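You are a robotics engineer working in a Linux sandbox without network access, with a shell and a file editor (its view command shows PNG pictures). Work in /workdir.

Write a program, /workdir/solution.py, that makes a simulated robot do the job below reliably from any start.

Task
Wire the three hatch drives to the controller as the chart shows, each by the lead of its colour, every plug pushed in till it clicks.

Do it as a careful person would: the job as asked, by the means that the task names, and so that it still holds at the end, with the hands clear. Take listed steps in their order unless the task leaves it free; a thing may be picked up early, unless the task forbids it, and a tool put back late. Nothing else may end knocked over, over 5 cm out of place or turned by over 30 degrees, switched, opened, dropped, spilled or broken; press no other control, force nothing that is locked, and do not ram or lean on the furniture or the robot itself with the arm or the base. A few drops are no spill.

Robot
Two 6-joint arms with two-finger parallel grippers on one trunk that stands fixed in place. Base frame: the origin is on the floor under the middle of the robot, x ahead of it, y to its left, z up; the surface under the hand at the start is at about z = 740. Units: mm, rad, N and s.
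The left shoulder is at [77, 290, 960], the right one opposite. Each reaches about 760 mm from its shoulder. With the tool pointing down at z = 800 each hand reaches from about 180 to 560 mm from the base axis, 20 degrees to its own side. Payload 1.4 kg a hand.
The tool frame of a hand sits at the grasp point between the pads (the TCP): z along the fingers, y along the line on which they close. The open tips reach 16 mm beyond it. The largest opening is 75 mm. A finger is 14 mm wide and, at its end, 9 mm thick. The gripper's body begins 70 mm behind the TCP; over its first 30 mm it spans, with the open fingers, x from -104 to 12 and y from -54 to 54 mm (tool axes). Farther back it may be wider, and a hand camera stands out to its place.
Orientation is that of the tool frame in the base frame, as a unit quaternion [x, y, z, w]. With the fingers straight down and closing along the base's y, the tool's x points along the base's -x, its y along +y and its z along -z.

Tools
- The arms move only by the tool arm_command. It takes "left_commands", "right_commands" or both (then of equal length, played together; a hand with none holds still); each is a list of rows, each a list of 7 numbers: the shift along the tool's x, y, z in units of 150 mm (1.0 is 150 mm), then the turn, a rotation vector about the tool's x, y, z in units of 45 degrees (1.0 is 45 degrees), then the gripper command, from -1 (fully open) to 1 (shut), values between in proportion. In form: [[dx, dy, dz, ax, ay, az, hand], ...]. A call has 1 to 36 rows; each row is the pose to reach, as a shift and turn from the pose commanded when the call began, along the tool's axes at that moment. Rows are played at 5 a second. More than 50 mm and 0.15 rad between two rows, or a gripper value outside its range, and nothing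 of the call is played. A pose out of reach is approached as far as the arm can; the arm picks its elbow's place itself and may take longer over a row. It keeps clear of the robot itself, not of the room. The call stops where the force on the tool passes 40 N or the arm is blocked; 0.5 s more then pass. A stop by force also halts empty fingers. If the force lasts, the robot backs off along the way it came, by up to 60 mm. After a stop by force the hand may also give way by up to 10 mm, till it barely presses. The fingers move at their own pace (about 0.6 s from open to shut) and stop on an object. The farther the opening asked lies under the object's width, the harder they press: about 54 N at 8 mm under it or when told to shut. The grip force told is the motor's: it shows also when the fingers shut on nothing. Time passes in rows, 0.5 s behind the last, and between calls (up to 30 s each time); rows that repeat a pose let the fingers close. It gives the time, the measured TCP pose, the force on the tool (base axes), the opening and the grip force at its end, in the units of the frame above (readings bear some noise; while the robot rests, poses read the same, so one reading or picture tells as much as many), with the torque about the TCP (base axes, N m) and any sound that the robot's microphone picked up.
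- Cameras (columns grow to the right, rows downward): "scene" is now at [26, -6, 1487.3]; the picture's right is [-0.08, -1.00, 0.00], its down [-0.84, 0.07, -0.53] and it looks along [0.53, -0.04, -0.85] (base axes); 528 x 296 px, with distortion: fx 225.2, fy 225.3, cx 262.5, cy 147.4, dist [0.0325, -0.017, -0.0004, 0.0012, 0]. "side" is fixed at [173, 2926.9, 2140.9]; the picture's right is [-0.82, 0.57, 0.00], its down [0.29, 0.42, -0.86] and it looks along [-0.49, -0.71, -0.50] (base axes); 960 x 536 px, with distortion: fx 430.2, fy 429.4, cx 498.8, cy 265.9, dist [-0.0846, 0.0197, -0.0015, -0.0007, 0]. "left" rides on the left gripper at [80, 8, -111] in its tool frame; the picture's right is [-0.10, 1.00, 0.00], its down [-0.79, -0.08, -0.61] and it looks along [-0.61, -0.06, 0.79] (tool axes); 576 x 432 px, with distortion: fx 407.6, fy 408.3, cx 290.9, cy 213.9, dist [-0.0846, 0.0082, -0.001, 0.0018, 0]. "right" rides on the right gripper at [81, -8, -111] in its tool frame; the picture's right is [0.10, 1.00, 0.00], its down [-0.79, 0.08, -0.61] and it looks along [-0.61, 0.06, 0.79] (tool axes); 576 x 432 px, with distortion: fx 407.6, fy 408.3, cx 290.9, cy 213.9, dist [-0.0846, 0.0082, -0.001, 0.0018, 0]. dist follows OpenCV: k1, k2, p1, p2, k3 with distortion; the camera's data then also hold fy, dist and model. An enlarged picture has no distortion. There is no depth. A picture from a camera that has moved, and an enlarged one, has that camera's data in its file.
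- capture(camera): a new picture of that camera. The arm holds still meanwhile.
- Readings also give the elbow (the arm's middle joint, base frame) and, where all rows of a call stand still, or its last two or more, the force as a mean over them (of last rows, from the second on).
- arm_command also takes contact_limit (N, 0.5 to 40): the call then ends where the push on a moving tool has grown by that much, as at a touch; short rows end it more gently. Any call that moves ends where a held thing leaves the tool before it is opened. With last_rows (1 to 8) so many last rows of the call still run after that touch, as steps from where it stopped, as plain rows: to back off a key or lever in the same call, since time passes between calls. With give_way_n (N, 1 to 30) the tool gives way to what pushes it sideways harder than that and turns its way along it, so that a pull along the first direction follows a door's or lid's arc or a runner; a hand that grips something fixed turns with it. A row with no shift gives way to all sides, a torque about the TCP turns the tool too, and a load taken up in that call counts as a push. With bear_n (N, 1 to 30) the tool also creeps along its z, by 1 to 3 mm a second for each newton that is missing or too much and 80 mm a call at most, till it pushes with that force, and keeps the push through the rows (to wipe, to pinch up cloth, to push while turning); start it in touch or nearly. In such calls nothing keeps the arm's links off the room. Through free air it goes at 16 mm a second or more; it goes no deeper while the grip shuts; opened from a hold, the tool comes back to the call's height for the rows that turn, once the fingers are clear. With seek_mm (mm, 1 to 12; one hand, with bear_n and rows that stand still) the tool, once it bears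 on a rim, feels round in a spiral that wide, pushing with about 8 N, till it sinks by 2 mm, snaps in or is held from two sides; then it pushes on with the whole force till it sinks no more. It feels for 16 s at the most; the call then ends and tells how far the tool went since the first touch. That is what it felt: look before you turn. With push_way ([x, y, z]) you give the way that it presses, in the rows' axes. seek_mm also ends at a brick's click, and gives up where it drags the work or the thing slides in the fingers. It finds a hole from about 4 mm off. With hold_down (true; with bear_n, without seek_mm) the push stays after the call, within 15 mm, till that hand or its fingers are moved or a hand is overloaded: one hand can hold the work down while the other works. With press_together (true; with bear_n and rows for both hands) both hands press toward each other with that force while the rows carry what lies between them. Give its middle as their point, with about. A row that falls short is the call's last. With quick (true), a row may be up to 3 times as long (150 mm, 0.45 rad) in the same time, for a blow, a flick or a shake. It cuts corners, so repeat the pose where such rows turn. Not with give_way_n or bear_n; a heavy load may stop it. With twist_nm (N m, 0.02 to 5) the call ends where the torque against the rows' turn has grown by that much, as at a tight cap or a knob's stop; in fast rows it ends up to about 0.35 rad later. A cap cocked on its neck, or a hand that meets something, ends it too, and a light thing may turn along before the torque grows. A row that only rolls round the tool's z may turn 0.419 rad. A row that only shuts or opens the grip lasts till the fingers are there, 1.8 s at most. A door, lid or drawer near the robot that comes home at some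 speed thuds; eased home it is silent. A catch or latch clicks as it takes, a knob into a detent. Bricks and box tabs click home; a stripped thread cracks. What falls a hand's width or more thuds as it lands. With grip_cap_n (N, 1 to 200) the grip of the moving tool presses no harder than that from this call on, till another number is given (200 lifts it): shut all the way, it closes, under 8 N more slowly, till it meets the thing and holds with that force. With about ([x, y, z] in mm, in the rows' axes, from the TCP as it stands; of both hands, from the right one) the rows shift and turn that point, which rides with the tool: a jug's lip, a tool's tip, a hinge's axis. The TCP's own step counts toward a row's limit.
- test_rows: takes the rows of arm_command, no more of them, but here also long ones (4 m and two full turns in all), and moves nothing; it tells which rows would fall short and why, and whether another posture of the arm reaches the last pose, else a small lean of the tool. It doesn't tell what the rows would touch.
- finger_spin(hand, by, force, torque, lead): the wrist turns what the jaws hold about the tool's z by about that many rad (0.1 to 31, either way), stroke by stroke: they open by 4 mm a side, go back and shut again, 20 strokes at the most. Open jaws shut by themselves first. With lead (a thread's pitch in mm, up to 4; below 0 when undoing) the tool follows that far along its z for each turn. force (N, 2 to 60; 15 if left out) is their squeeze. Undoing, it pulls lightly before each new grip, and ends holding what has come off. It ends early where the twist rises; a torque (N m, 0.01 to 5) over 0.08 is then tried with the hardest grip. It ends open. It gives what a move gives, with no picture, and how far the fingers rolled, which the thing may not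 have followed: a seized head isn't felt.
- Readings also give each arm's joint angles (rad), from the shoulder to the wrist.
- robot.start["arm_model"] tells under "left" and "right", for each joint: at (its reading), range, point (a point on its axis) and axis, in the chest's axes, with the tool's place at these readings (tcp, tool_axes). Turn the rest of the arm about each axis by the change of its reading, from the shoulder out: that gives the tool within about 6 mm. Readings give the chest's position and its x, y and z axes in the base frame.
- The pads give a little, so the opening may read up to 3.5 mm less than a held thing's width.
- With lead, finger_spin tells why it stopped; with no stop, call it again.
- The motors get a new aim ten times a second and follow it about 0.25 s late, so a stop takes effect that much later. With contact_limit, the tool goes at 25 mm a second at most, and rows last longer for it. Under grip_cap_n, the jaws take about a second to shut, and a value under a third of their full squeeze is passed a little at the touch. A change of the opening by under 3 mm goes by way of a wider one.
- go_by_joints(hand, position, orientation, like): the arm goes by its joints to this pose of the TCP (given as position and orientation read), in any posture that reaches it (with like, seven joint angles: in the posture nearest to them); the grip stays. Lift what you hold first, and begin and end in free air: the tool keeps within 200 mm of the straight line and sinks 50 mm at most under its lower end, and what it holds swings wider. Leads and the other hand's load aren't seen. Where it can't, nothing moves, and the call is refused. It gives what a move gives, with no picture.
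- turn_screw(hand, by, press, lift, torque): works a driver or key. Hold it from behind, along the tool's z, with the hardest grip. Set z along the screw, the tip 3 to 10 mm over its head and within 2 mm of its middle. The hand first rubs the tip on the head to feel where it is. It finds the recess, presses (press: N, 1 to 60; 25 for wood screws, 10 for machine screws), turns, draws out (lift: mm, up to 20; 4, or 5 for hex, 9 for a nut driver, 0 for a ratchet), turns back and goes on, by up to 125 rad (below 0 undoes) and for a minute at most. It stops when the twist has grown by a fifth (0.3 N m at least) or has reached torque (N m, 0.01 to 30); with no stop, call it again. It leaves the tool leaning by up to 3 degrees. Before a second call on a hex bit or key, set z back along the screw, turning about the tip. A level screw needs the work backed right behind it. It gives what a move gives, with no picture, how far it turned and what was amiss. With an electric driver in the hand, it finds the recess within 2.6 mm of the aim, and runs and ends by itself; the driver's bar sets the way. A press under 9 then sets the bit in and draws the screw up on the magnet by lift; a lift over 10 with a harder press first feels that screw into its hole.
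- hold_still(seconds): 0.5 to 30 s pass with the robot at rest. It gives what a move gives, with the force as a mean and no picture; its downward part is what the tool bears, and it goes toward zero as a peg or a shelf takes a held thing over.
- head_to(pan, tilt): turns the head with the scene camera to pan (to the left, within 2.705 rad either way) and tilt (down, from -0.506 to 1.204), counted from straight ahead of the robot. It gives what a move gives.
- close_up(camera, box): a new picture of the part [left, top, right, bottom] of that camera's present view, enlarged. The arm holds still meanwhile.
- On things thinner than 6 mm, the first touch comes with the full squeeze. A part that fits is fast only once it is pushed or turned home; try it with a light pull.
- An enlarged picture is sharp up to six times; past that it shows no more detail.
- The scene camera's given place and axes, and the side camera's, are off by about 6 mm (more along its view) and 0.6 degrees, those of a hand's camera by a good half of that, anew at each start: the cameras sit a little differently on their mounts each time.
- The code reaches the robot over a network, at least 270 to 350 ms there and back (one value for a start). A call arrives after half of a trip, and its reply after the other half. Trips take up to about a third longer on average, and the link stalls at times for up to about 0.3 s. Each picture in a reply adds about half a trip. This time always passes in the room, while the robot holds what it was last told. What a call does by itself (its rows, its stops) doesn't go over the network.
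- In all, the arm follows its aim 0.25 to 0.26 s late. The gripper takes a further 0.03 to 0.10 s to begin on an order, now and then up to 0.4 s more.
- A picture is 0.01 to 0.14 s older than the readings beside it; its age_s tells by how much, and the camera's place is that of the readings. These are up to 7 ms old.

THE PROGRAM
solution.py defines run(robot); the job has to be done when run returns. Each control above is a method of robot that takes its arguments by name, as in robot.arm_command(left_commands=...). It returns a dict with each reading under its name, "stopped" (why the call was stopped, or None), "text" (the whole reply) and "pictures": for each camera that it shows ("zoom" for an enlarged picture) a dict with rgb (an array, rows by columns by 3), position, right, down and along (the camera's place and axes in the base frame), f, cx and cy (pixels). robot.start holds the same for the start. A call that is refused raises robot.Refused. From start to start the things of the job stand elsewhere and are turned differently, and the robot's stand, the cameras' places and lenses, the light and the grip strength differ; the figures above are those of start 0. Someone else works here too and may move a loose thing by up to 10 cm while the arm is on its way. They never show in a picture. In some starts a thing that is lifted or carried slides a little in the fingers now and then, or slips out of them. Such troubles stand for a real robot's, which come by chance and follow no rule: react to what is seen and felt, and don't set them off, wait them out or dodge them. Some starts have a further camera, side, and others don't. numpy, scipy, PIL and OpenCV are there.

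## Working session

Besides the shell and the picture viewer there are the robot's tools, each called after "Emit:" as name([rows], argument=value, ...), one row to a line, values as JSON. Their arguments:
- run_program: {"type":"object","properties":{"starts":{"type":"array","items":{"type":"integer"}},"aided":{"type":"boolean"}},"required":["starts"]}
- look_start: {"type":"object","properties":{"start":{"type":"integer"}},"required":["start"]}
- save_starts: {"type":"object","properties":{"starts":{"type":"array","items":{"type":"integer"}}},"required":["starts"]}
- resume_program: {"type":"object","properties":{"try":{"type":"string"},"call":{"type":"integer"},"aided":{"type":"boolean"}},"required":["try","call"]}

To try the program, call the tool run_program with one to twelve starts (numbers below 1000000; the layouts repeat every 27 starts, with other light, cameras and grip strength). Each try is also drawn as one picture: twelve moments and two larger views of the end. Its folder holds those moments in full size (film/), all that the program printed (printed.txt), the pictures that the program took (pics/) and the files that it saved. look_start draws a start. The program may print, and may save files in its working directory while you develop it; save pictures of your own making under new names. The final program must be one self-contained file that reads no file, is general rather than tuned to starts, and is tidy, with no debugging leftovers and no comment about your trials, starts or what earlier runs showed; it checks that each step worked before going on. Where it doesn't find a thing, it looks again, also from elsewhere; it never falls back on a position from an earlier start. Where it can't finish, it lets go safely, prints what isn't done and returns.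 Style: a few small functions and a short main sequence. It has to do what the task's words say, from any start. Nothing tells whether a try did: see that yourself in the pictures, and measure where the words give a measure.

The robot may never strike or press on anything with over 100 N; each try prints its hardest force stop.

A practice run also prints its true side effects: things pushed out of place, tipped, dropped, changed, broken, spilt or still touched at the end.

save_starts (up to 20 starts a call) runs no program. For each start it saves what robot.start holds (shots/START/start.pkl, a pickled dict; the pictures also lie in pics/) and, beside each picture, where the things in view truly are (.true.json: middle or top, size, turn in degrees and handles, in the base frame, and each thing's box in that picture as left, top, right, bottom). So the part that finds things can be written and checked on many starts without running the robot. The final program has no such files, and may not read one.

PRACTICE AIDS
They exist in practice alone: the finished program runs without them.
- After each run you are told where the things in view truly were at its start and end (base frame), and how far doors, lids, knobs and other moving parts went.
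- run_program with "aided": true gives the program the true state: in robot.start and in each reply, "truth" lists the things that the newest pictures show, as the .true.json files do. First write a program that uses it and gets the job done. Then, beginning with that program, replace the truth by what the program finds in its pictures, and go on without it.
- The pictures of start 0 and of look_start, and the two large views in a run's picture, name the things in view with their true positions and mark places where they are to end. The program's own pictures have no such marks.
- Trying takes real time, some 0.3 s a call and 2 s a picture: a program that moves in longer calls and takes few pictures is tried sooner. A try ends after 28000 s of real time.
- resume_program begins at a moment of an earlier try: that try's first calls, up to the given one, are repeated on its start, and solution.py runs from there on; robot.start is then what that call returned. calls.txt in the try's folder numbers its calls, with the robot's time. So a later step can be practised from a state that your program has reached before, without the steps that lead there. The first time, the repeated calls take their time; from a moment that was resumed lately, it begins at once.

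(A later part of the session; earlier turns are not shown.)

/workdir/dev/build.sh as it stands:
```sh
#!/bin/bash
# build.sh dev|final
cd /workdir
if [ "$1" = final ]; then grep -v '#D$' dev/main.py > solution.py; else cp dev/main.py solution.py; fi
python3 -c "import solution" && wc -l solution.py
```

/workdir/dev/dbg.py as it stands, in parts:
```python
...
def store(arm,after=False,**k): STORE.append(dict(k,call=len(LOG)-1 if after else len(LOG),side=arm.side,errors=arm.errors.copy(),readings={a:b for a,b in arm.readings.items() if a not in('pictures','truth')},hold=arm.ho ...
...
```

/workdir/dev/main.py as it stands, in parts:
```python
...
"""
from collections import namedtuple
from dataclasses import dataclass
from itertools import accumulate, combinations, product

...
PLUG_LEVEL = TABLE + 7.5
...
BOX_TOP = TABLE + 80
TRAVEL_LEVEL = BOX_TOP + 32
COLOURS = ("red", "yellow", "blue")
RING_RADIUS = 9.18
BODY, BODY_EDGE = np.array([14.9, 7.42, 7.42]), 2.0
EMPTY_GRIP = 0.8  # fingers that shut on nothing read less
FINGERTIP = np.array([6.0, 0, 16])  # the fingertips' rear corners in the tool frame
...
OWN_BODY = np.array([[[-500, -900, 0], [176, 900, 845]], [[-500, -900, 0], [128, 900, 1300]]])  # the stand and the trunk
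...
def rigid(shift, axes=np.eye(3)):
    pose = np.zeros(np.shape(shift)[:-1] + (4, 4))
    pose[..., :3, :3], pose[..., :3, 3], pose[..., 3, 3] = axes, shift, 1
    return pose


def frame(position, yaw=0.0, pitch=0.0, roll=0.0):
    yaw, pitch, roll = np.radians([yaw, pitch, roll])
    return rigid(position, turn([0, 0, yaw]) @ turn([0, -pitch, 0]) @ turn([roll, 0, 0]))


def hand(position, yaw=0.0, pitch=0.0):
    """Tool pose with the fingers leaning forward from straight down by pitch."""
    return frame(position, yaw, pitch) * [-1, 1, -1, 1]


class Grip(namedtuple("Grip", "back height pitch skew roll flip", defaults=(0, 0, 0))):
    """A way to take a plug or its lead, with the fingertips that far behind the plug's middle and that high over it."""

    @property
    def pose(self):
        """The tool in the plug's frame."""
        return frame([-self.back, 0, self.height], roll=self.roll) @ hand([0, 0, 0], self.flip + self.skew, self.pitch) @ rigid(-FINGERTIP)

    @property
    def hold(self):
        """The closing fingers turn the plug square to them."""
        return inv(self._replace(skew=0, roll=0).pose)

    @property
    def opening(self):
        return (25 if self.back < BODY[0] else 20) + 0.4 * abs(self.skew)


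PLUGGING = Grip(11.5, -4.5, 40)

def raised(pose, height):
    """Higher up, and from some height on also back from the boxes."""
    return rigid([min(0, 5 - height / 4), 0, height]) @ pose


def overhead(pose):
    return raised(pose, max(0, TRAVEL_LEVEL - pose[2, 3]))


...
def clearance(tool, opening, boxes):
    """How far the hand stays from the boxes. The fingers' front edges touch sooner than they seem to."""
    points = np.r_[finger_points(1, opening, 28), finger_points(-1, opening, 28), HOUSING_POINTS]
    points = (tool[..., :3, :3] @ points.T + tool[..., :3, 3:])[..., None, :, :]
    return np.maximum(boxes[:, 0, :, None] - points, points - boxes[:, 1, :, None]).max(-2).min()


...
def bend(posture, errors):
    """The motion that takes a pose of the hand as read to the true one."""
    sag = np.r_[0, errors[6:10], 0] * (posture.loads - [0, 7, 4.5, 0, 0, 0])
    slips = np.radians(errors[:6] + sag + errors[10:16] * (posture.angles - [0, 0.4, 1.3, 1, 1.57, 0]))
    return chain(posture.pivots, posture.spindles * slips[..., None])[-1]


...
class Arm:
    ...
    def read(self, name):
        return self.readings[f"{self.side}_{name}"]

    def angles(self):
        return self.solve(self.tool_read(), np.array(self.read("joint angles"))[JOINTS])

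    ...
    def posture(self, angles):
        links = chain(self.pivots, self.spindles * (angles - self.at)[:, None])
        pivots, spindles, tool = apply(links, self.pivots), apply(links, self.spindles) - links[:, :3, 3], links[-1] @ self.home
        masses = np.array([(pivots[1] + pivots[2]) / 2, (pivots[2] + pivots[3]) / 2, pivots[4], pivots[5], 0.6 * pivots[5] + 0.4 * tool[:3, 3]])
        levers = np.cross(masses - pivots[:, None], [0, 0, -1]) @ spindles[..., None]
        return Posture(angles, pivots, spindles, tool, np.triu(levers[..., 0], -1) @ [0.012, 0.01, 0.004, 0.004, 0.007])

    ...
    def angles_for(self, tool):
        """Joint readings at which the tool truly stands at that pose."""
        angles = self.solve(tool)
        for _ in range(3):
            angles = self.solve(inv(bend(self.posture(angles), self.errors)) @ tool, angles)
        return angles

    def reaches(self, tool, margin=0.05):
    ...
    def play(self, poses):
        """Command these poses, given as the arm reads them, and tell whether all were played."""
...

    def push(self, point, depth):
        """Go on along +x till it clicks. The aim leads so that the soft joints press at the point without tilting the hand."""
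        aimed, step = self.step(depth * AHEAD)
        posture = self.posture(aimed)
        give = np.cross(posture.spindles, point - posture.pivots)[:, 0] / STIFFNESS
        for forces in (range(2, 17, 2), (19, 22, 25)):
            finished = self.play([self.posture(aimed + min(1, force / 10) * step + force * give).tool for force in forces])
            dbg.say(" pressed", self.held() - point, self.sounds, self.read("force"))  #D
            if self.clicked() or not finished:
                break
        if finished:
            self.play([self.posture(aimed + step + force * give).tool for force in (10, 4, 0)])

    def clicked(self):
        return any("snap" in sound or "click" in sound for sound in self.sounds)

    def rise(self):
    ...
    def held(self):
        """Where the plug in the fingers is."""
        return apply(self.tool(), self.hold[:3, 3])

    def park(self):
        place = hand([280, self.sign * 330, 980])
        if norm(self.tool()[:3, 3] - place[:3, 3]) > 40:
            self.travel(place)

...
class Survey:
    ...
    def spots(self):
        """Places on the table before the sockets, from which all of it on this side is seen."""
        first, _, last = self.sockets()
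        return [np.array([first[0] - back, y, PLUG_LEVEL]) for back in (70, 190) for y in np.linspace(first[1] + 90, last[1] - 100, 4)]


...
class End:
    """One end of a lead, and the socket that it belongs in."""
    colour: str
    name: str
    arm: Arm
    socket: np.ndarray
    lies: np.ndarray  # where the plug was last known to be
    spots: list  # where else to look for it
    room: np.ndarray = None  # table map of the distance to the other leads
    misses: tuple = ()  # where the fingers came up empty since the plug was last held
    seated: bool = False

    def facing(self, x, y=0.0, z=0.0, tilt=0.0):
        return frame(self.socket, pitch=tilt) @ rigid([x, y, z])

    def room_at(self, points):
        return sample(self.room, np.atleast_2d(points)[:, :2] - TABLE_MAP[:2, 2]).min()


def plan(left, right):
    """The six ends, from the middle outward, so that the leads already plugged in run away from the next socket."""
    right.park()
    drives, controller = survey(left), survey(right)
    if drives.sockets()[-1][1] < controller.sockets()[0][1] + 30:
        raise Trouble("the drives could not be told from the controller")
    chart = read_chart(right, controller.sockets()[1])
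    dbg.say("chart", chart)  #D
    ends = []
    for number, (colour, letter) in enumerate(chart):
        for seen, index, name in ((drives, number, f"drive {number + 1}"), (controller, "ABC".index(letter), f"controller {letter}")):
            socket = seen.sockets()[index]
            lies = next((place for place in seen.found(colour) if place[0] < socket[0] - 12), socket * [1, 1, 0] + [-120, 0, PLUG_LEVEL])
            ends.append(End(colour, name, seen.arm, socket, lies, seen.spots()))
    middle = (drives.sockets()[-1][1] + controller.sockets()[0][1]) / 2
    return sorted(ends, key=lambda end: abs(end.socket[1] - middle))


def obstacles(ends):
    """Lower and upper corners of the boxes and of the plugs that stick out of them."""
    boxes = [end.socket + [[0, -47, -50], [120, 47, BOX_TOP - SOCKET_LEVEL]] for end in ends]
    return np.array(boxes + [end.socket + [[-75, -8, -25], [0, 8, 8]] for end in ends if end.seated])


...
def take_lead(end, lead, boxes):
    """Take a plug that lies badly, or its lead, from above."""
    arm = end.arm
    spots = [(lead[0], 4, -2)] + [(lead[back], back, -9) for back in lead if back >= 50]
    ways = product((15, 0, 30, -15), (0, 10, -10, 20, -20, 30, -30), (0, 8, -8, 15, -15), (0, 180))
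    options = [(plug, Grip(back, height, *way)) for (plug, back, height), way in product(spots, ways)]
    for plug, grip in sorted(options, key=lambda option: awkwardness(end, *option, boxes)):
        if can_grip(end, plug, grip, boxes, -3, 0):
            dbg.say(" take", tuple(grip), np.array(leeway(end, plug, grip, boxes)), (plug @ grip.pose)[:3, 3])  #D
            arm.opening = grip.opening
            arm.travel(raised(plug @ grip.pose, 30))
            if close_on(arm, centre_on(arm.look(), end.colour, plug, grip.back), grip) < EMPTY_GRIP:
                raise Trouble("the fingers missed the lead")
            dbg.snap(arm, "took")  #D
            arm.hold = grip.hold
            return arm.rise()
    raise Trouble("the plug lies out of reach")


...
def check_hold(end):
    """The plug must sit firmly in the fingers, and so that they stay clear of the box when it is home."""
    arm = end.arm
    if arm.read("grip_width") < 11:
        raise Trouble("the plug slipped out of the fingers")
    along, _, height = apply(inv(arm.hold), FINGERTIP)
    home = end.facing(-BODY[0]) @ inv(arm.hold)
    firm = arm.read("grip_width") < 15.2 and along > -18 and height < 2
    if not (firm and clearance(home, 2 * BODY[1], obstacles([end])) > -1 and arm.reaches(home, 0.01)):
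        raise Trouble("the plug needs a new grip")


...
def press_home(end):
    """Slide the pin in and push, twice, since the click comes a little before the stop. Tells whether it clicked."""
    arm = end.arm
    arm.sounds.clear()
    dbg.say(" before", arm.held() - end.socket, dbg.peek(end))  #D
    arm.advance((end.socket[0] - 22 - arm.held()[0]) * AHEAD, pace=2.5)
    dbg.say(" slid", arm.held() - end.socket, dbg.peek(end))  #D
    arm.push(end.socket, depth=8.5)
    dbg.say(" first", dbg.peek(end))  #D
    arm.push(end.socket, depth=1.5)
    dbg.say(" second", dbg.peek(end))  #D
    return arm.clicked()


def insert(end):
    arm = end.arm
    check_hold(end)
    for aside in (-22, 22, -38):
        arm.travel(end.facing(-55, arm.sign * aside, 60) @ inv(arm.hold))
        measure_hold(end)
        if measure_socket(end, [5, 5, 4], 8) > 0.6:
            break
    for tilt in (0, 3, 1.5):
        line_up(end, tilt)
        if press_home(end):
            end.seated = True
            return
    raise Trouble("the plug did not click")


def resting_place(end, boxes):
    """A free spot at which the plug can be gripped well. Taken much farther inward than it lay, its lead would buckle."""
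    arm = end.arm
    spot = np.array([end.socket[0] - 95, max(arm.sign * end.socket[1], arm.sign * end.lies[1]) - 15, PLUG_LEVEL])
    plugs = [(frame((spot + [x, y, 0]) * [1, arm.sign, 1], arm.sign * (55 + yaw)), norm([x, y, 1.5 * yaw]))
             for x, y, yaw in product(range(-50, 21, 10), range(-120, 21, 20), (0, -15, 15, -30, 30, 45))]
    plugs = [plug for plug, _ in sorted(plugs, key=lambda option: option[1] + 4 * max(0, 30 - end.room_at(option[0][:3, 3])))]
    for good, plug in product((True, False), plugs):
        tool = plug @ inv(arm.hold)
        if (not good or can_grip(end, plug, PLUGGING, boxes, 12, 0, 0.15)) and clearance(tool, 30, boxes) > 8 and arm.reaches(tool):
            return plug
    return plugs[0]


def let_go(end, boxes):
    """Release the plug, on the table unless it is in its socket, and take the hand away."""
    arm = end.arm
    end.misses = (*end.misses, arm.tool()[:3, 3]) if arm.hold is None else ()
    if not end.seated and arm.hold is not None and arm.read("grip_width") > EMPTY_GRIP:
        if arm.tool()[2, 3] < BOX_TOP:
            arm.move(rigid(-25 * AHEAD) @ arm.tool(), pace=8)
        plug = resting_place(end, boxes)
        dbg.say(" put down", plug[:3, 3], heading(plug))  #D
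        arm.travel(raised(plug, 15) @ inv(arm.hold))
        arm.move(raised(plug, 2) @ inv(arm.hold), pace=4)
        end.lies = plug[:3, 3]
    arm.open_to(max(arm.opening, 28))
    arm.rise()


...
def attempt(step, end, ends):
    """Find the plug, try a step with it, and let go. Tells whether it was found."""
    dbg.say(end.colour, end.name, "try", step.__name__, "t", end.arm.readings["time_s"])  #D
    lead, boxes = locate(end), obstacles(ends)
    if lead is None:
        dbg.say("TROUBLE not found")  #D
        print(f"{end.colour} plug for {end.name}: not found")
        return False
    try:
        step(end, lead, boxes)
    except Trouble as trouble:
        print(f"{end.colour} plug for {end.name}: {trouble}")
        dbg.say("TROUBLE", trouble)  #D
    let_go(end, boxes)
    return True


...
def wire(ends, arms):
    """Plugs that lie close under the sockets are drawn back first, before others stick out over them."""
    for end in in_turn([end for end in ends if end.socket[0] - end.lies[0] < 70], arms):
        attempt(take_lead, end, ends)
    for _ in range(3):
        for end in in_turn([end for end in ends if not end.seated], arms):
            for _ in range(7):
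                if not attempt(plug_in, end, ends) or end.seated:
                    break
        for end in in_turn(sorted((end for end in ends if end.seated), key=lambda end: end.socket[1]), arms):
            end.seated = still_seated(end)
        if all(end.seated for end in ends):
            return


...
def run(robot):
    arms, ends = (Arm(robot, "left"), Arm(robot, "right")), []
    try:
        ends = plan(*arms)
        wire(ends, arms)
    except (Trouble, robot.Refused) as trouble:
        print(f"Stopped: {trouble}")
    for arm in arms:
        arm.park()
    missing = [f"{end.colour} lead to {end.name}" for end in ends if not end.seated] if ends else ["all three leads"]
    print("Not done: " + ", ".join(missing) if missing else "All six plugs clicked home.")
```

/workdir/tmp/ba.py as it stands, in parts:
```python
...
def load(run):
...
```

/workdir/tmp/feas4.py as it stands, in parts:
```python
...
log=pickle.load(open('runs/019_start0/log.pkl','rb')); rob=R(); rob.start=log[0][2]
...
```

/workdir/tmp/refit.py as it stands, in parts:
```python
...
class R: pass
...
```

```bash
cd /workdir; cat tmp/feas4.py; cat > tmp/m3.py <<'E'
import sys; sys.path.insert(0,'tmp')
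from refit import *
d='runs/029_start38'; log=pickle.load(open(d+'/log.pkl','rb')); rob=R(); rob.start=log[0][2]; a=Arm(rob,'right')
for it in pickle.load(open(d+'/store.pkl','rb')):
    if it['side']=='right': a.errors=it['errors']
print(a.limits, a.pivots[0])
plug=frame([222,-471,747.5],-94)
for flip in (0,180):
 for pitch in (30,15,0,-15,-30):
  for roll in (0,15,-15):
   o=[]
   for skew in (-30,-15,0,15,30,45):
    g=Grip(4,-2,pitch,skew,roll,flip); s=''
    for tool in (plug@g.pose, overhead(plug@g.pose)):
        p=a.posture(a.angles_for(tool)); e=norm((bend(p,a.errors)@p.tool-tool)[:3]); c=clearance(p.tool,75,OWN_BODY); m=np.abs(p.angles[:,None]-a.limits).min(1)
        s+=('J%d'%m.argmin() if m.min()<0.05 else 'E' if e>1 else 'B%d'%-c if c<0 else 'ok')+'/'
    o.append(f'{s:9s}')
   print(f'{flip:4d}{pitch:4d}{roll:4d}',*o)
E
python3 tmp/m3.py
python3 - <<'E'
import glob,json,numpy as np
o=[]
for s in range(27):
    fs=glob.glob(f'/workdir/shots/{s}/**/*.true.json',recursive=True)
    P={}
    for f in fs:
        T=json.load(open(f)); T=T if isinstance(T,list) else list(T.values())[0]
        for t in T:
            if isinstance(t,dict) and 'plug' in t.get('name',''): P[(t['name'],tuple(np.round(t['centre'])))]=1
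    xs=sorted((int(k[1][0]),int(k[1][1])) for k in P); o.append((s,len(P),xs[:2]))
print(o)
E
```

```text
import sys,pickle,glob,time; sys.path.insert(0,'dev'); sys.path.insert(0,'tmp')
from main import *
import main
from t5 import L,R,P
log=pickle.load(open('runs/019_start0/log.pkl','rb')); rob=R(); rob.start=log[0][2]
A={s:Arm(rob,s) for s in('left','right')}
class Got(Exception): pass
def say(*a):
    if a[0]==' take': raise Got(a[1:3])
dbg.say=say
for s in map(int,sys.argv[1:]):
    f,y0=L[s]; ends=[]; out=[]
    for side,ys in(('left',(380,235,90)),('right',(-164,-230,-100))):
        A[side].errors=P[s]['errors'][side]
        for c,y in zip(COLOURS,ys): ends.append(End(c,side,A[side],np.array([f-1.5,y0+y,782.]),np.array(P[s]['plugs'][c,side][:3]),[],np.full((1300,580),99.)))
    ends.sort(key=lambda e:abs(e.socket[1]-y0+5))
    near=[e for e in ends if e.socket[0]-e.lies[0]<70]
    for e in near+[e for e in ends if e not in near]:
        for q in ends: q.seated=e not in near and ends.index(q)<ends.index(e)
        boxes=obstacles(ends)
        p=frame([*e.lies[:2],747.5],np.nan_to_num(P[s]['plugs'][e.colour,e.name][3],nan=90.*e.arm.sign)); t=time.time()
        g=plugging_grip(e,p,boxes) if e not in near else None
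        if g: txt='.' if g==PLUGGING else str(g[2:4]); e.arm.hold=g.hold
        else:
            try: take_lead(e,{b:p for b in [0,*range(30,121,10)]},boxes)
            except Got as q: txt=str(q.args[0][0]).replace(' ','')+'g%d'%q.args[0][1][0]; e.arm.hold=Grip(*q.args[0][0]).hold
            except Trouble: txt='NONE'; e.arm.hold=PLUGGING.hold
        r=resting_place(e,boxes); q=(round(r[0,3]-e.socket[0]),round(e.arm.sign*r[1,3]-max(e.arm.sign*e.socket[1],e.arm.sign*e.lies[1])),round(abs(heading(r))))
        if q!=(-95,-15,55): txt+='->%d,%d,%d'%q
        e.arm.hold=PLUGGING.hold; ok=[e.arm.reaches(e.facing(*q)@inv(e.arm.hold),0.01) for q in((-15,0,0),(-52,0,-5),(-55,-22*e.arm.sign,60),(-15,0,0,3))]
        out.append(f'{e.colour[0]}{e.name[0]}'+'*'*(e in near)+f' {txt}'+('' if all(ok) else str(ok))+(' %.0fs'%(time.time()-t) if time.time()-t>3.5 else ''))
    print(s,' | '.join(out),flush=True)
[[-2.6  3. ]
 [-1.5  2.1]
 [ 0.   3.1]
 [-1.5  1.5]
 [ 0.   3.1]
 [-2.1  2.1]] [  60.  -299.9  919.1]
   0  30   0 B27/B7/   B22/B11/  B12/B11/  B19/B10/  B40/B16/  B54/B45/ 
   0  30  15 B44/B25/  B40/B21/  B31/B15/  J2/B14/   J2/B34/   J2/B62/  
   0  30 -15 B7/B2/    B1/B2/    ok/B2/    B0/B2/    B25/B1/   B29/B21/ 
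   0  15   0 B39/B16/  B32/B12/  B15/B12/  B16/B12/  B22/B10/  B22/B29/ 
   0  15  15 B57/B43/  B49/B31/  B33/B15/  B33/B15/  B47/B33/  B51/B55/ 
   0  15 -15 B21/B3/   B13/B3/   ok/B3/    ok/B3/    B3/B2/    B3/B2/   
   0   0   0 B54/B29/  B40/B12/  B17/B12/  B13/B12/  B9/B10/   B1/B8/   
   0   0  15 B67/B56/  B51/B37/  B32/B18/  B31/B16/  B27/B27/  B26/B42/ 
   0   0 -15 B36/B10/  B25/B3/   B3/B2/    ok/B3/    ok/B3/    ok/B3/   
   0 -15   0 B64/B45/  B47/B19/  B18/B14/  B10/B14/  B1/B11/   ok/B5/   
   0 -15  15 B77/B63/  B58/B38/  B34/B20/  B27/B17/  B19/B16/  B7/B22/  
   0 -15 -15 B54/B24/  B36/B5/   B11/B3/   ok/B4/    ok/B3/    ok/B1/   
   0 -30   0 B76/B56/  B55/B26/  B19/B15/  B7/B14/   ok/B9/    ok/B7/   
   0 -30  15 B89/B64/  B64/B35/  B35/B29/  B23/B17/  B10/B13/  ok/B6/   
   0 -30 -15 B64/B40/  B45/B15/  B20/B5/   ok/B7/    ok/B5/    ok/B3/   
 180  30   0 J5/J5/    J5/J5/    J5/J5/    J5/J5/    J5/J5/    J5/J5/   
 180  30  15 J5/J5/    J5/J5/    J5/J5/    J5/J5/    J5/J5/    J5/J5/   
 180  30 -15 B35/B6/   J5/J5/    J5/J5/    J5/J5/    J5/J5/    J5/J5/   
 180  15   0 B22/B14/  J5/J5/    J5/J5/    J5/J5/    J5/J5/    J5/J5/   
 180  15  15 B44/J5/   J5/J5/    J5/J5/    J5/J5/    J5/J5/    J5/J5/   
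 180  15 -15 B4/B4/    ok/B3/    J5/J5/    J5/J5/    J5/J5/    J5/J5/   
 180   0   0 B4/B6/    B9/B10/   J5/J5/    J5/J5/    J5/J5/    J5/J5/   
 180   0  15 B22/B29/  B26/J5/   J5/J5/    J5/J5/    J5/J5/    J5/J5/   
 180   0 -15 ok/B2/    ok/B3/    J5/J5/    J5/J5/    J5/J5/    J5/J5/   
 180 -15   0 ok/B6/    B3/B9/    B8/B10/   J5/J5/    J5/J5/    J5/J5/   
 180 -15  15 B11/B12/  B20/B10/  J5/J5/    J2/J5/    J2/J5/    J2/J5/   
 180 -15 -15 ok/B2/    ok/B1/    ok/B3/    J5/J5/    J5/J5/    J5/J5/   
 180 -30   0 ok/B6/    ok/B9/    B9/B12/   J5/J5/    J2/J5/    J2/J2/   
 180 -30  15 B0/B6/    B14/B10/  J2/B16/   J2/J2/    J2/J2/    J1/J2/   
 180 -30 -15 ok/B2/    ok/B3/    B6/B3/    J5/J5/    J5/J5/    J2/J5/   Traceback (most recent call last):
  File "<stdin>", line 8, in <module>
TypeError: 'float' object is not iterable
```

```bash
cd /workdir; ls -t tmp | head -30; ls runs | sed 's/_start.*//' | uniq | tr '\n' ' '; grep -l test_rows runs/*/solution.py | tail -3; ls runs/027* runs/028* | head -30
```

```text
m3.py
m.png
r2.py
m2.py
m_270.png
m_266.png
m_264.png
m1.py
tr.sh
seat.py
final.py
f1.txt
f2.txt
feas4.py
body6.py
body5.py
body4.py
body3.py
body.png
body2.py
body.pkl
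body.py
track.py
feas3.py
refit.py
grips.py
__pycache__
harness.py
press.py
r1.py
004 005 006 007 008 009 010 011 012 013 014 015 016 017 018 019 020 021 022 023 024 025 026 027 028 029 runs/004_start0/solution.py
runs/025_start4/solution.py
runs/027_start3:
calls.txt
film
film.png
pics
printed.txt
solution.py

runs/028_start18:
calls.txt
dbg0.jpg
film
film.png
log.pkl
pics
printed.txt
solution.py
store.pkl
trace.txt

runs/028_start5:
calls.txt
dbg0.jpg
film
film.png
log.pkl
pics
printed.txt
solution.py
store.pkl
```

View /workdir/runs/029_start38/film.png

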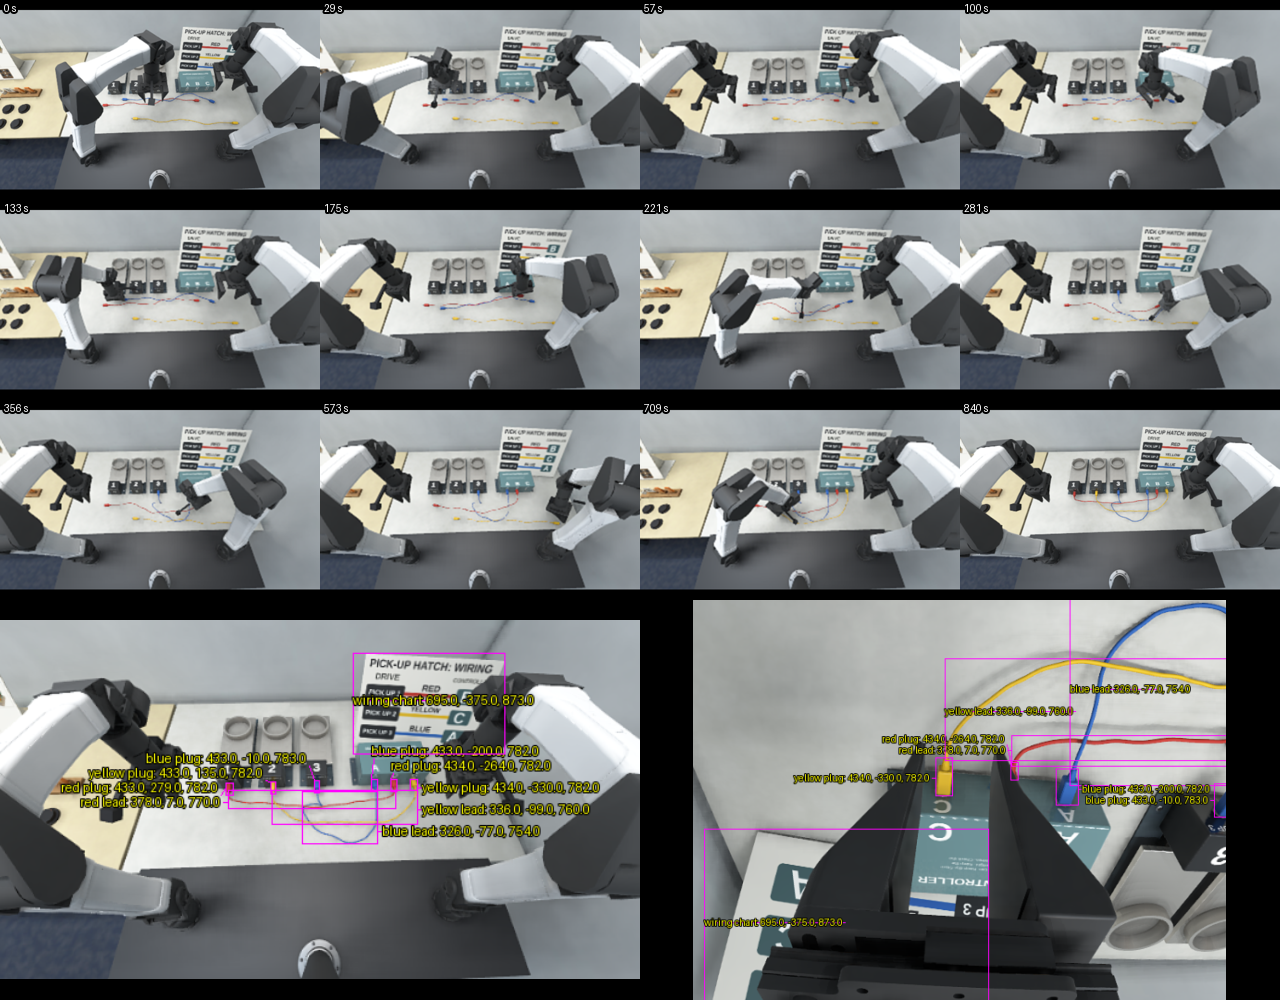

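```bash
cd /workdir; cat tmp/body6.py | head -40; cat runs/025_start4/solution.py | tail -45; python3 tmp/body6.py | tail -20
```

```text
import sys,pickle; sys.path.insert(0,'dev'); sys.path.insert(0,'tmp')
from main import *
D,free=pickle.load(open('tmp/body.pkl','rb'))
np.set_printoptions(precision=2,suppress=True,linewidth=200)
box=np.array([[[-500,-900,0],[180,900,845]]])
def ok(p): return clearance(p.tool,75,box)>0
for sg,y,z,yaw,pitch,p,x in D:
    if ok(p):
        f=lambda v:(v*[1,sg,1]).round().astype(int)
        print(int(clearance(p.tool,75,box)),'|',int(x),int(y),z,int(yaw),pitch,'el',f(p.pivots[2]),'w1',f(p.pivots[3]),'w2',f(p.pivots[4]),'cam',f(apply(p.tool,[80,0,-111])),p.angles.round(2))
print('free kept',np.mean([ok(p) for s,p in free]))
for s,p in free:
    if ok(p) and p.angles[2]>2.72 and p.tool[2,3]>800: print(p.tool[:3,3].round(),apply(p.tool,[80,0,-111]).round(),p.angles.round(2))
import sys,pickle; sys.path.insert(0,'/workdir/dev')
from main import Arm,hand,inv,np,turn_vector,subdivide
def run(robot):
    A=[Arm(robot,'left'),Arm(robot,'right')]
    for a in A: a.park()
    rng=np.random.default_rng(1); out=[]
    for k in range(420):
        a=A[k%2]; y=a.sign*rng.uniform(-150,380); z=rng.choice([757,790,855]); yaw=a.sign*rng.uniform(-80,120); pitch=rng.choice([40,40,15,0,-15,30])
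        x0=480
        poses=[hand([x,y,z],yaw,pitch) for x in range(x0,130,-10)]
        steps=inv(a.aim)@np.array(poses)
        rows=[np.r_[s[:3,3]/150,turn_vector(s)/(np.pi/4),-1].tolist() for s in steps]
        try: r=robot.test_rows(**{a.side+'_commands':rows})
        except robot.Refused as e: print(k,e); continue
        out.append((a.side,y,z,yaw,pitch,poses,r['text']))
        if k<4: print(r['text'][:900])
    pickle.dump((dict(robot.start,pictures={s:robot.start['pictures'][s] for s in('left','right')}),out),open('tests.pkl','wb'))
[270. 220. 855.] [138. 231. 889.] [ 0.5  -0.52  2.83  0.18  1.83  0.32]
[ 270. -230.  855.] [ 190. -336.  889.] [ 0.07 -0.42  2.75  0.31  1.06 -0.73]
[ 240. -230.  855.] [ 160. -336.  889.] [ 0.08 -0.61  2.83  0.41  1.07 -0.71]
[210. 192. 855.] [ 87. 214. 911.] [ 0.76 -0.56  2.76  0.49  1.85  0.52]
[ 240. -291.  855.] [ 147. -196.  889.] [ 0.45 -0.49  2.75  0.61  2.22  1.15]
[ 270. -175.  855.] [ 203. -290.  889.] [ 0.34 -0.34  2.72  0.2   1.14 -0.58]
[ 240. -175.  855.] [ 173. -290.  889.] [ 0.4  -0.51  2.81  0.25  1.18 -0.52]
[300. 253. 855.] [199. 338. 889.] [ 0.   -0.34  2.72  0.19  1.14 -0.57]
[270. 253. 855.] [169. 338. 889.] [ 0.   -0.51  2.81  0.28  1.14 -0.57]
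[240. 253. 855.] [139. 338. 889.] [ 0.   -0.72  2.88  0.41  1.14 -0.57]
[ 300. -264.  855.] [ 194. -344.  889.] [-0.05 -0.36  2.73  0.19  1.15 -0.56]
[ 270. -264.  855.] [ 164. -344.  889.] [-0.05 -0.53  2.81  0.28  1.15 -0.57]
[ 240. -264.  855.] [ 134. -344.  889.] [-0.07 -0.73  2.88  0.43  1.14 -0.58]
[300. 267. 855.] [191. 343. 889.] [-0.05 -0.37  2.74  0.18  1.17 -0.53]
[270. 267. 855.] [161. 343. 889.] [-0.06 -0.54  2.82  0.28  1.16 -0.54]
[240. 267. 855.] [131. 343. 889.] [-0.07 -0.75  2.88  0.43  1.16 -0.55]
[ 270. -149.  855.] [ 143. -187.  889.] [ 0.75 -0.32  2.72  0.1   1.86  0.37]
[ 240. -149.  855.] [ 113. -187.  889.] [ 0.87 -0.43  2.77  0.18  1.93  0.47]
[ 240. -370.  855.] [ 122. -430.  889.] [-0.73 -0.43  2.73  0.55  0.93 -1.11]
[ 210. -370.  855.] [  92. -430.  889.] [-0.88 -0.5   2.76  0.72  0.89 -1.3 ]
```

```bash
cd /workdir; cat > tmp/edit1.py <<'E'
s=open('dev/main.py').read()
def rep(a,b):
    global s
    assert s.count(a)==1,(s.count(a),a)
    s=s.replace(a,b)
rep('''from collections import namedtuple
''','''from collections import namedtuple
from contextlib import suppress
''')
rep('''TRAVEL_LEVEL = BOX_TOP + 32
''','''TRAVEL_LEVEL = BOX_TOP + 32
AISLE = 290.0  # an x with free air between the robot's stand and the boxes
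''')
rep('''RING_RADIUS = 9.18
''','''RING_RADIUS = 9.18
LEAD_LENGTH = 600.0
''')
rep('''    """Higher up, and from some height on also back from the boxes."""
    return rigid([min(0, 5 - height / 4), 0, height]) @ pose
''','''    """Higher up, and from some height on also toward the aisle."""
    lean = max(0, height / 4 - 5)
    return rigid([np.clip(AISLE - pose[0, 3], -lean, lean), 0, height]) @ pose
''')
rep('Grip(11.5, -4.5, 40)','Grip(12.5, -4.5, 40)')
rep('''    def push(self, point, depth):
        """Go on along +x till it clicks. The aim leads so that the soft joints press at the point without tilting the hand."""
''','''    def push(self, point, depth, force):
        """Go on along +x and press. The aim leads so that the soft joints press at the point without tilting the hand."""
''')
rep('''        for forces in (range(2, 17, 2), (19, 22, 25)):
            finished = self.play([self.posture(aimed + min(1, force / 10) * step + force * give).tool for force in forces])
            dbg.say(" pressed", self.held() - point, self.sounds, self.read("force"))  #D
            if self.clicked() or not finished:
                break
        if finished:
            self.play([self.posture(aimed + step + force * give).tool for force in (10, 4, 0)])

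    def clicked(self):
        return any("snap" in sound or "click" in sound for sound in self.sounds)
''','''        finished = self.play([self.posture(aimed + min(1, now / 10) * step + now * give).tool for now in np.linspace(2, force, 8)])
        dbg.say(" pressed", self.held() - point, self.sounds, self.read("force"))  #D
        if finished:
            self.play([self.posture(aimed + step + now * give).tool for now in (10, 4, 0)])
''')
rep('''    arm.push(end.socket, depth=8.5)
''','''    arm.push(end.socket, depth=8.5, force=16)
''')
rep('''    arm.push(end.socket, depth=1.5)
''','''    arm.push(end.socket, depth=1.5, force=21)
''')
rep('''    return arm.clicked()
''','''    return any("snap" in sound or "click" in sound for sound in arm.sounds)
''')
rep('obstacles([end])) > -1 and','obstacles([end])) > 1.8 and')
rep('''    seated: bool = False
''','''    rests: int = 0  # how often it was laid down
    seated: bool = False
    mate: "End" = None
''')
rep('''            ends.append(End(colour, name, seen.arm, socket, lies, seen.spots()))
''','''            ends.append(End(colour, name, seen.arm, socket, lies, seen.spots()))
        ends[-1].mate, ends[-2].mate = ends[-2:]
''')
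rep('''    spots = [(lead[0], 4, -2)] + [(lead[back], back, -9) for back in lead if back >= 50]
    ways = product((15, 0, 30, -15), (0, 10, -10, 20, -20, 30, -30), (0, 8, -8, 15, -15), (0, 180))
    options = [(plug, Grip(back, height, *way)) for (plug, back, height), way in product(spots, ways)]
''','''    ways = list(product((15, 0, 30, -15), (0, 10, -10, 20, -20, 30, -30, 40, -40), (0, 180)))
    options = [(lead[0], Grip(4, -2 + max(0, abs(roll) - 15) / 3, *way, roll)) for way, roll in product(ways, (0, 8, -8, 15, -15, 24, -24))]
    options += [(lead[back], Grip(back, -9, *way)) for way, back in product(ways, lead) if back >= 50]
''')
rep('"back height pitch skew roll flip"','"back height pitch skew flip roll"')
rep('''            end.seated = True
            return
''','''            end.seated, end.lies = True, np.r_[end.socket[:2] - [60, 0], PLUG_LEVEL]
            return
''')
rep('''    """A free spot at which the plug can be gripped well. Taken much farther inward than it lay, its lead would buckle."""
    arm = end.arm
    spot = np.array([end.socket[0] - 95, max(arm.sign * end.socket[1], arm.sign * end.lies[1]) - 15, PLUG_LEVEL])
''','''    """A free spot at which the plug can be gripped well. A slack lead swings it round, so each time it is laid farther out."""
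    arm = end.arm
    usual, taut = max(arm.sign * end.socket[1], arm.sign * end.lies[1]) - 15, arm.sign * end.mate.lies[1] + LEAD_LENGTH - 80
    spot = np.array([end.socket[0] - 95, max(usual, min(usual + 70 * end.rests, taut)), PLUG_LEVEL])
''')
rep('''        end.lies = plug[:3, 3]
    arm.open_to''','''        end.lies, end.rests = plug[:3, 3], end.rests + 1
    arm.open_to''')
rep('''    except Trouble as trouble:
        print(f"{end.colour} plug''','''    except (Trouble, end.arm.robot.Refused) as trouble:
        print(f"{end.colour} plug''')
rep('''        attempt(take_lead, end, ends)
''','''        for _ in range(3):
            if not attempt(take_lead, end, ends) or end.rests:
                break
''')
rep('''    for arm in arms:
        arm.park()
    missing''','''    for arm in arms:
        with suppress(robot.Refused):
            arm.park()
    missing''')
open('dev/main.py','w').write(s)
E
python3 tmp/edit1.py; cat > tmp/feas5.py <<'E'
import sys,pickle,glob,time; sys.path.insert(0,'dev'); sys.path.insert(0,'tmp')
from main import *
from t5 import L,R,P
log=pickle.load(open('runs/019_start0/log.pkl','rb')); rob=R(); rob.start=log[0][2]
a=Arm(rob,'right')
class Got(Exception): pass
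def say(*a):
    if a[0]==' take': raise Got(a[1:3])
dbg.say=say
print(sorted((round(P[s]['plugs'][k][0]),round(P[s]['plugs'][k][1]),s) for s in P for k in P[s]['plugs'])[:12])
e=End('red','x',a,np.array([450,-300,782.]),np.zeros(3),[],np.full((1300,580),99.)); boxes=obstacles([e])
for x in (195,210,225,245):
  for y in (-50,-180,-300,-400,-480):
    o=[]
    for h in (-70,-94,-115):
        p=frame([x,y,747.5],h); t=time.time()
        try: take_lead(e,{b:p for b in [0,*range(30,121,10)]},boxes)
        except Got as q: o.append(str(tuple(round(v) for v in q.args[0][0])).replace(' ',''))
        except Trouble: o.append('NONE')
        o[-1]=f'{o[-1]:26s}{time.time()-t:3.0f}s'
    print(x,y,*o,flush=True)
E
timeout 570 python3 tmp/feas5.py
```

```text
[(225, -388, 4), (226, -467, 11), (232, -227, 24), (236, 465, 19), (237, -340, 26), (240, 268, 26), (259, 345, 6), (260, -142, 19), (272, 138, 11), (274, 215, 21), (275, 292, 3), (278, -410, 15)]
195 -50 NONE                       23s NONE                       27s (70,-9,-15,0,180,0)        12s
195 -180 NONE                       21s NONE                       22s (70,-9,-15,0,180,0)        11s
195 -300 NONE                       17s NONE                       15s (70,-9,-15,0,180,0)         9s
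195 -400 NONE                       23s NONE                       16s (110,-9,30,20,0,0)          5s
195 -480 NONE                       20s NONE                       17s (110,-9,15,20,0,0)          8s
210 -50 (4,-2,-15,30,0,0)           5s (70,-9,-15,40,0,0)         11s (50,-9,0,0,180,0)           9s
210 -180 (4,-2,-15,30,0,0)           4s (80,-9,-15,40,0,0)         13s (50,-9,-15,0,180,0)        10s
210 -300 (4,-2,-15,30,0,0)           4s (90,-9,-15,40,0,0)         14s (80,-9,0,20,0,0)            7s
210 -400 (4,-2,-15,30,0,0)           5s (90,-9,-15,40,0,0)         10s (110,-9,15,10,0,0)          4s
210 -480 (4,-2,-15,30,0,0)           4s (80,-9,-15,40,0,0)          9s (110,-9,30,0,0,0)           3s
225 -50 (4,-2,-15,10,0,0)           2s (4,-2,-15,30,0,0)           4s (4,-2,-15,0,180,0)          6s
225 -180 (4,-2,-15,10,0,0)           2s (4,-2,0,10,0,-8)            3s (4,-2,-15,0,180,0)          4s
225 -300 (4,-2,-15,10,0,0)           2s (4,-2,0,10,0,-8)            3s (80,-9,0,10,0,0)            4s
225 -400 (4,-2,-15,10,0,0)           3s (4,-2,30,0,0,-8)            3s (100,-9,15,0,0,0)           3s
225 -480 (4,-2,-15,10,0,0)           3s (4,-2,30,0,0,-8)            3s (80,-9,30,0,0,0)            3s
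245 -50 (4,-2,-15,0,0,0)            2s (4,-2,-15,20,0,0)           3s (4,-2,0,0,180,0)            4s
245 -180 (4,-2,0,0,0,0)              2s (4,-2,-15,0,0,0)            2s (4,-2,-15,20,0,0)           3s
245 -300 (4,-2,15,0,0,0)             2s (4,-2,15,0,0,0)             2s (4,-2,15,20,0,0)            3s
245 -400 (4,-2,15,0,0,0)             3s (4,-2,15,0,0,0)             3s (50,-9,15,0,0,0)            3s
245 -480 (4,-2,15,0,0,0)             2s (4,-2,15,0,0,0)             2s (50,-9,15,0,0,0)            2s
```

```bash
cd /workdir; bash dev/build.sh dev
```

```text
1013 solution.py
```

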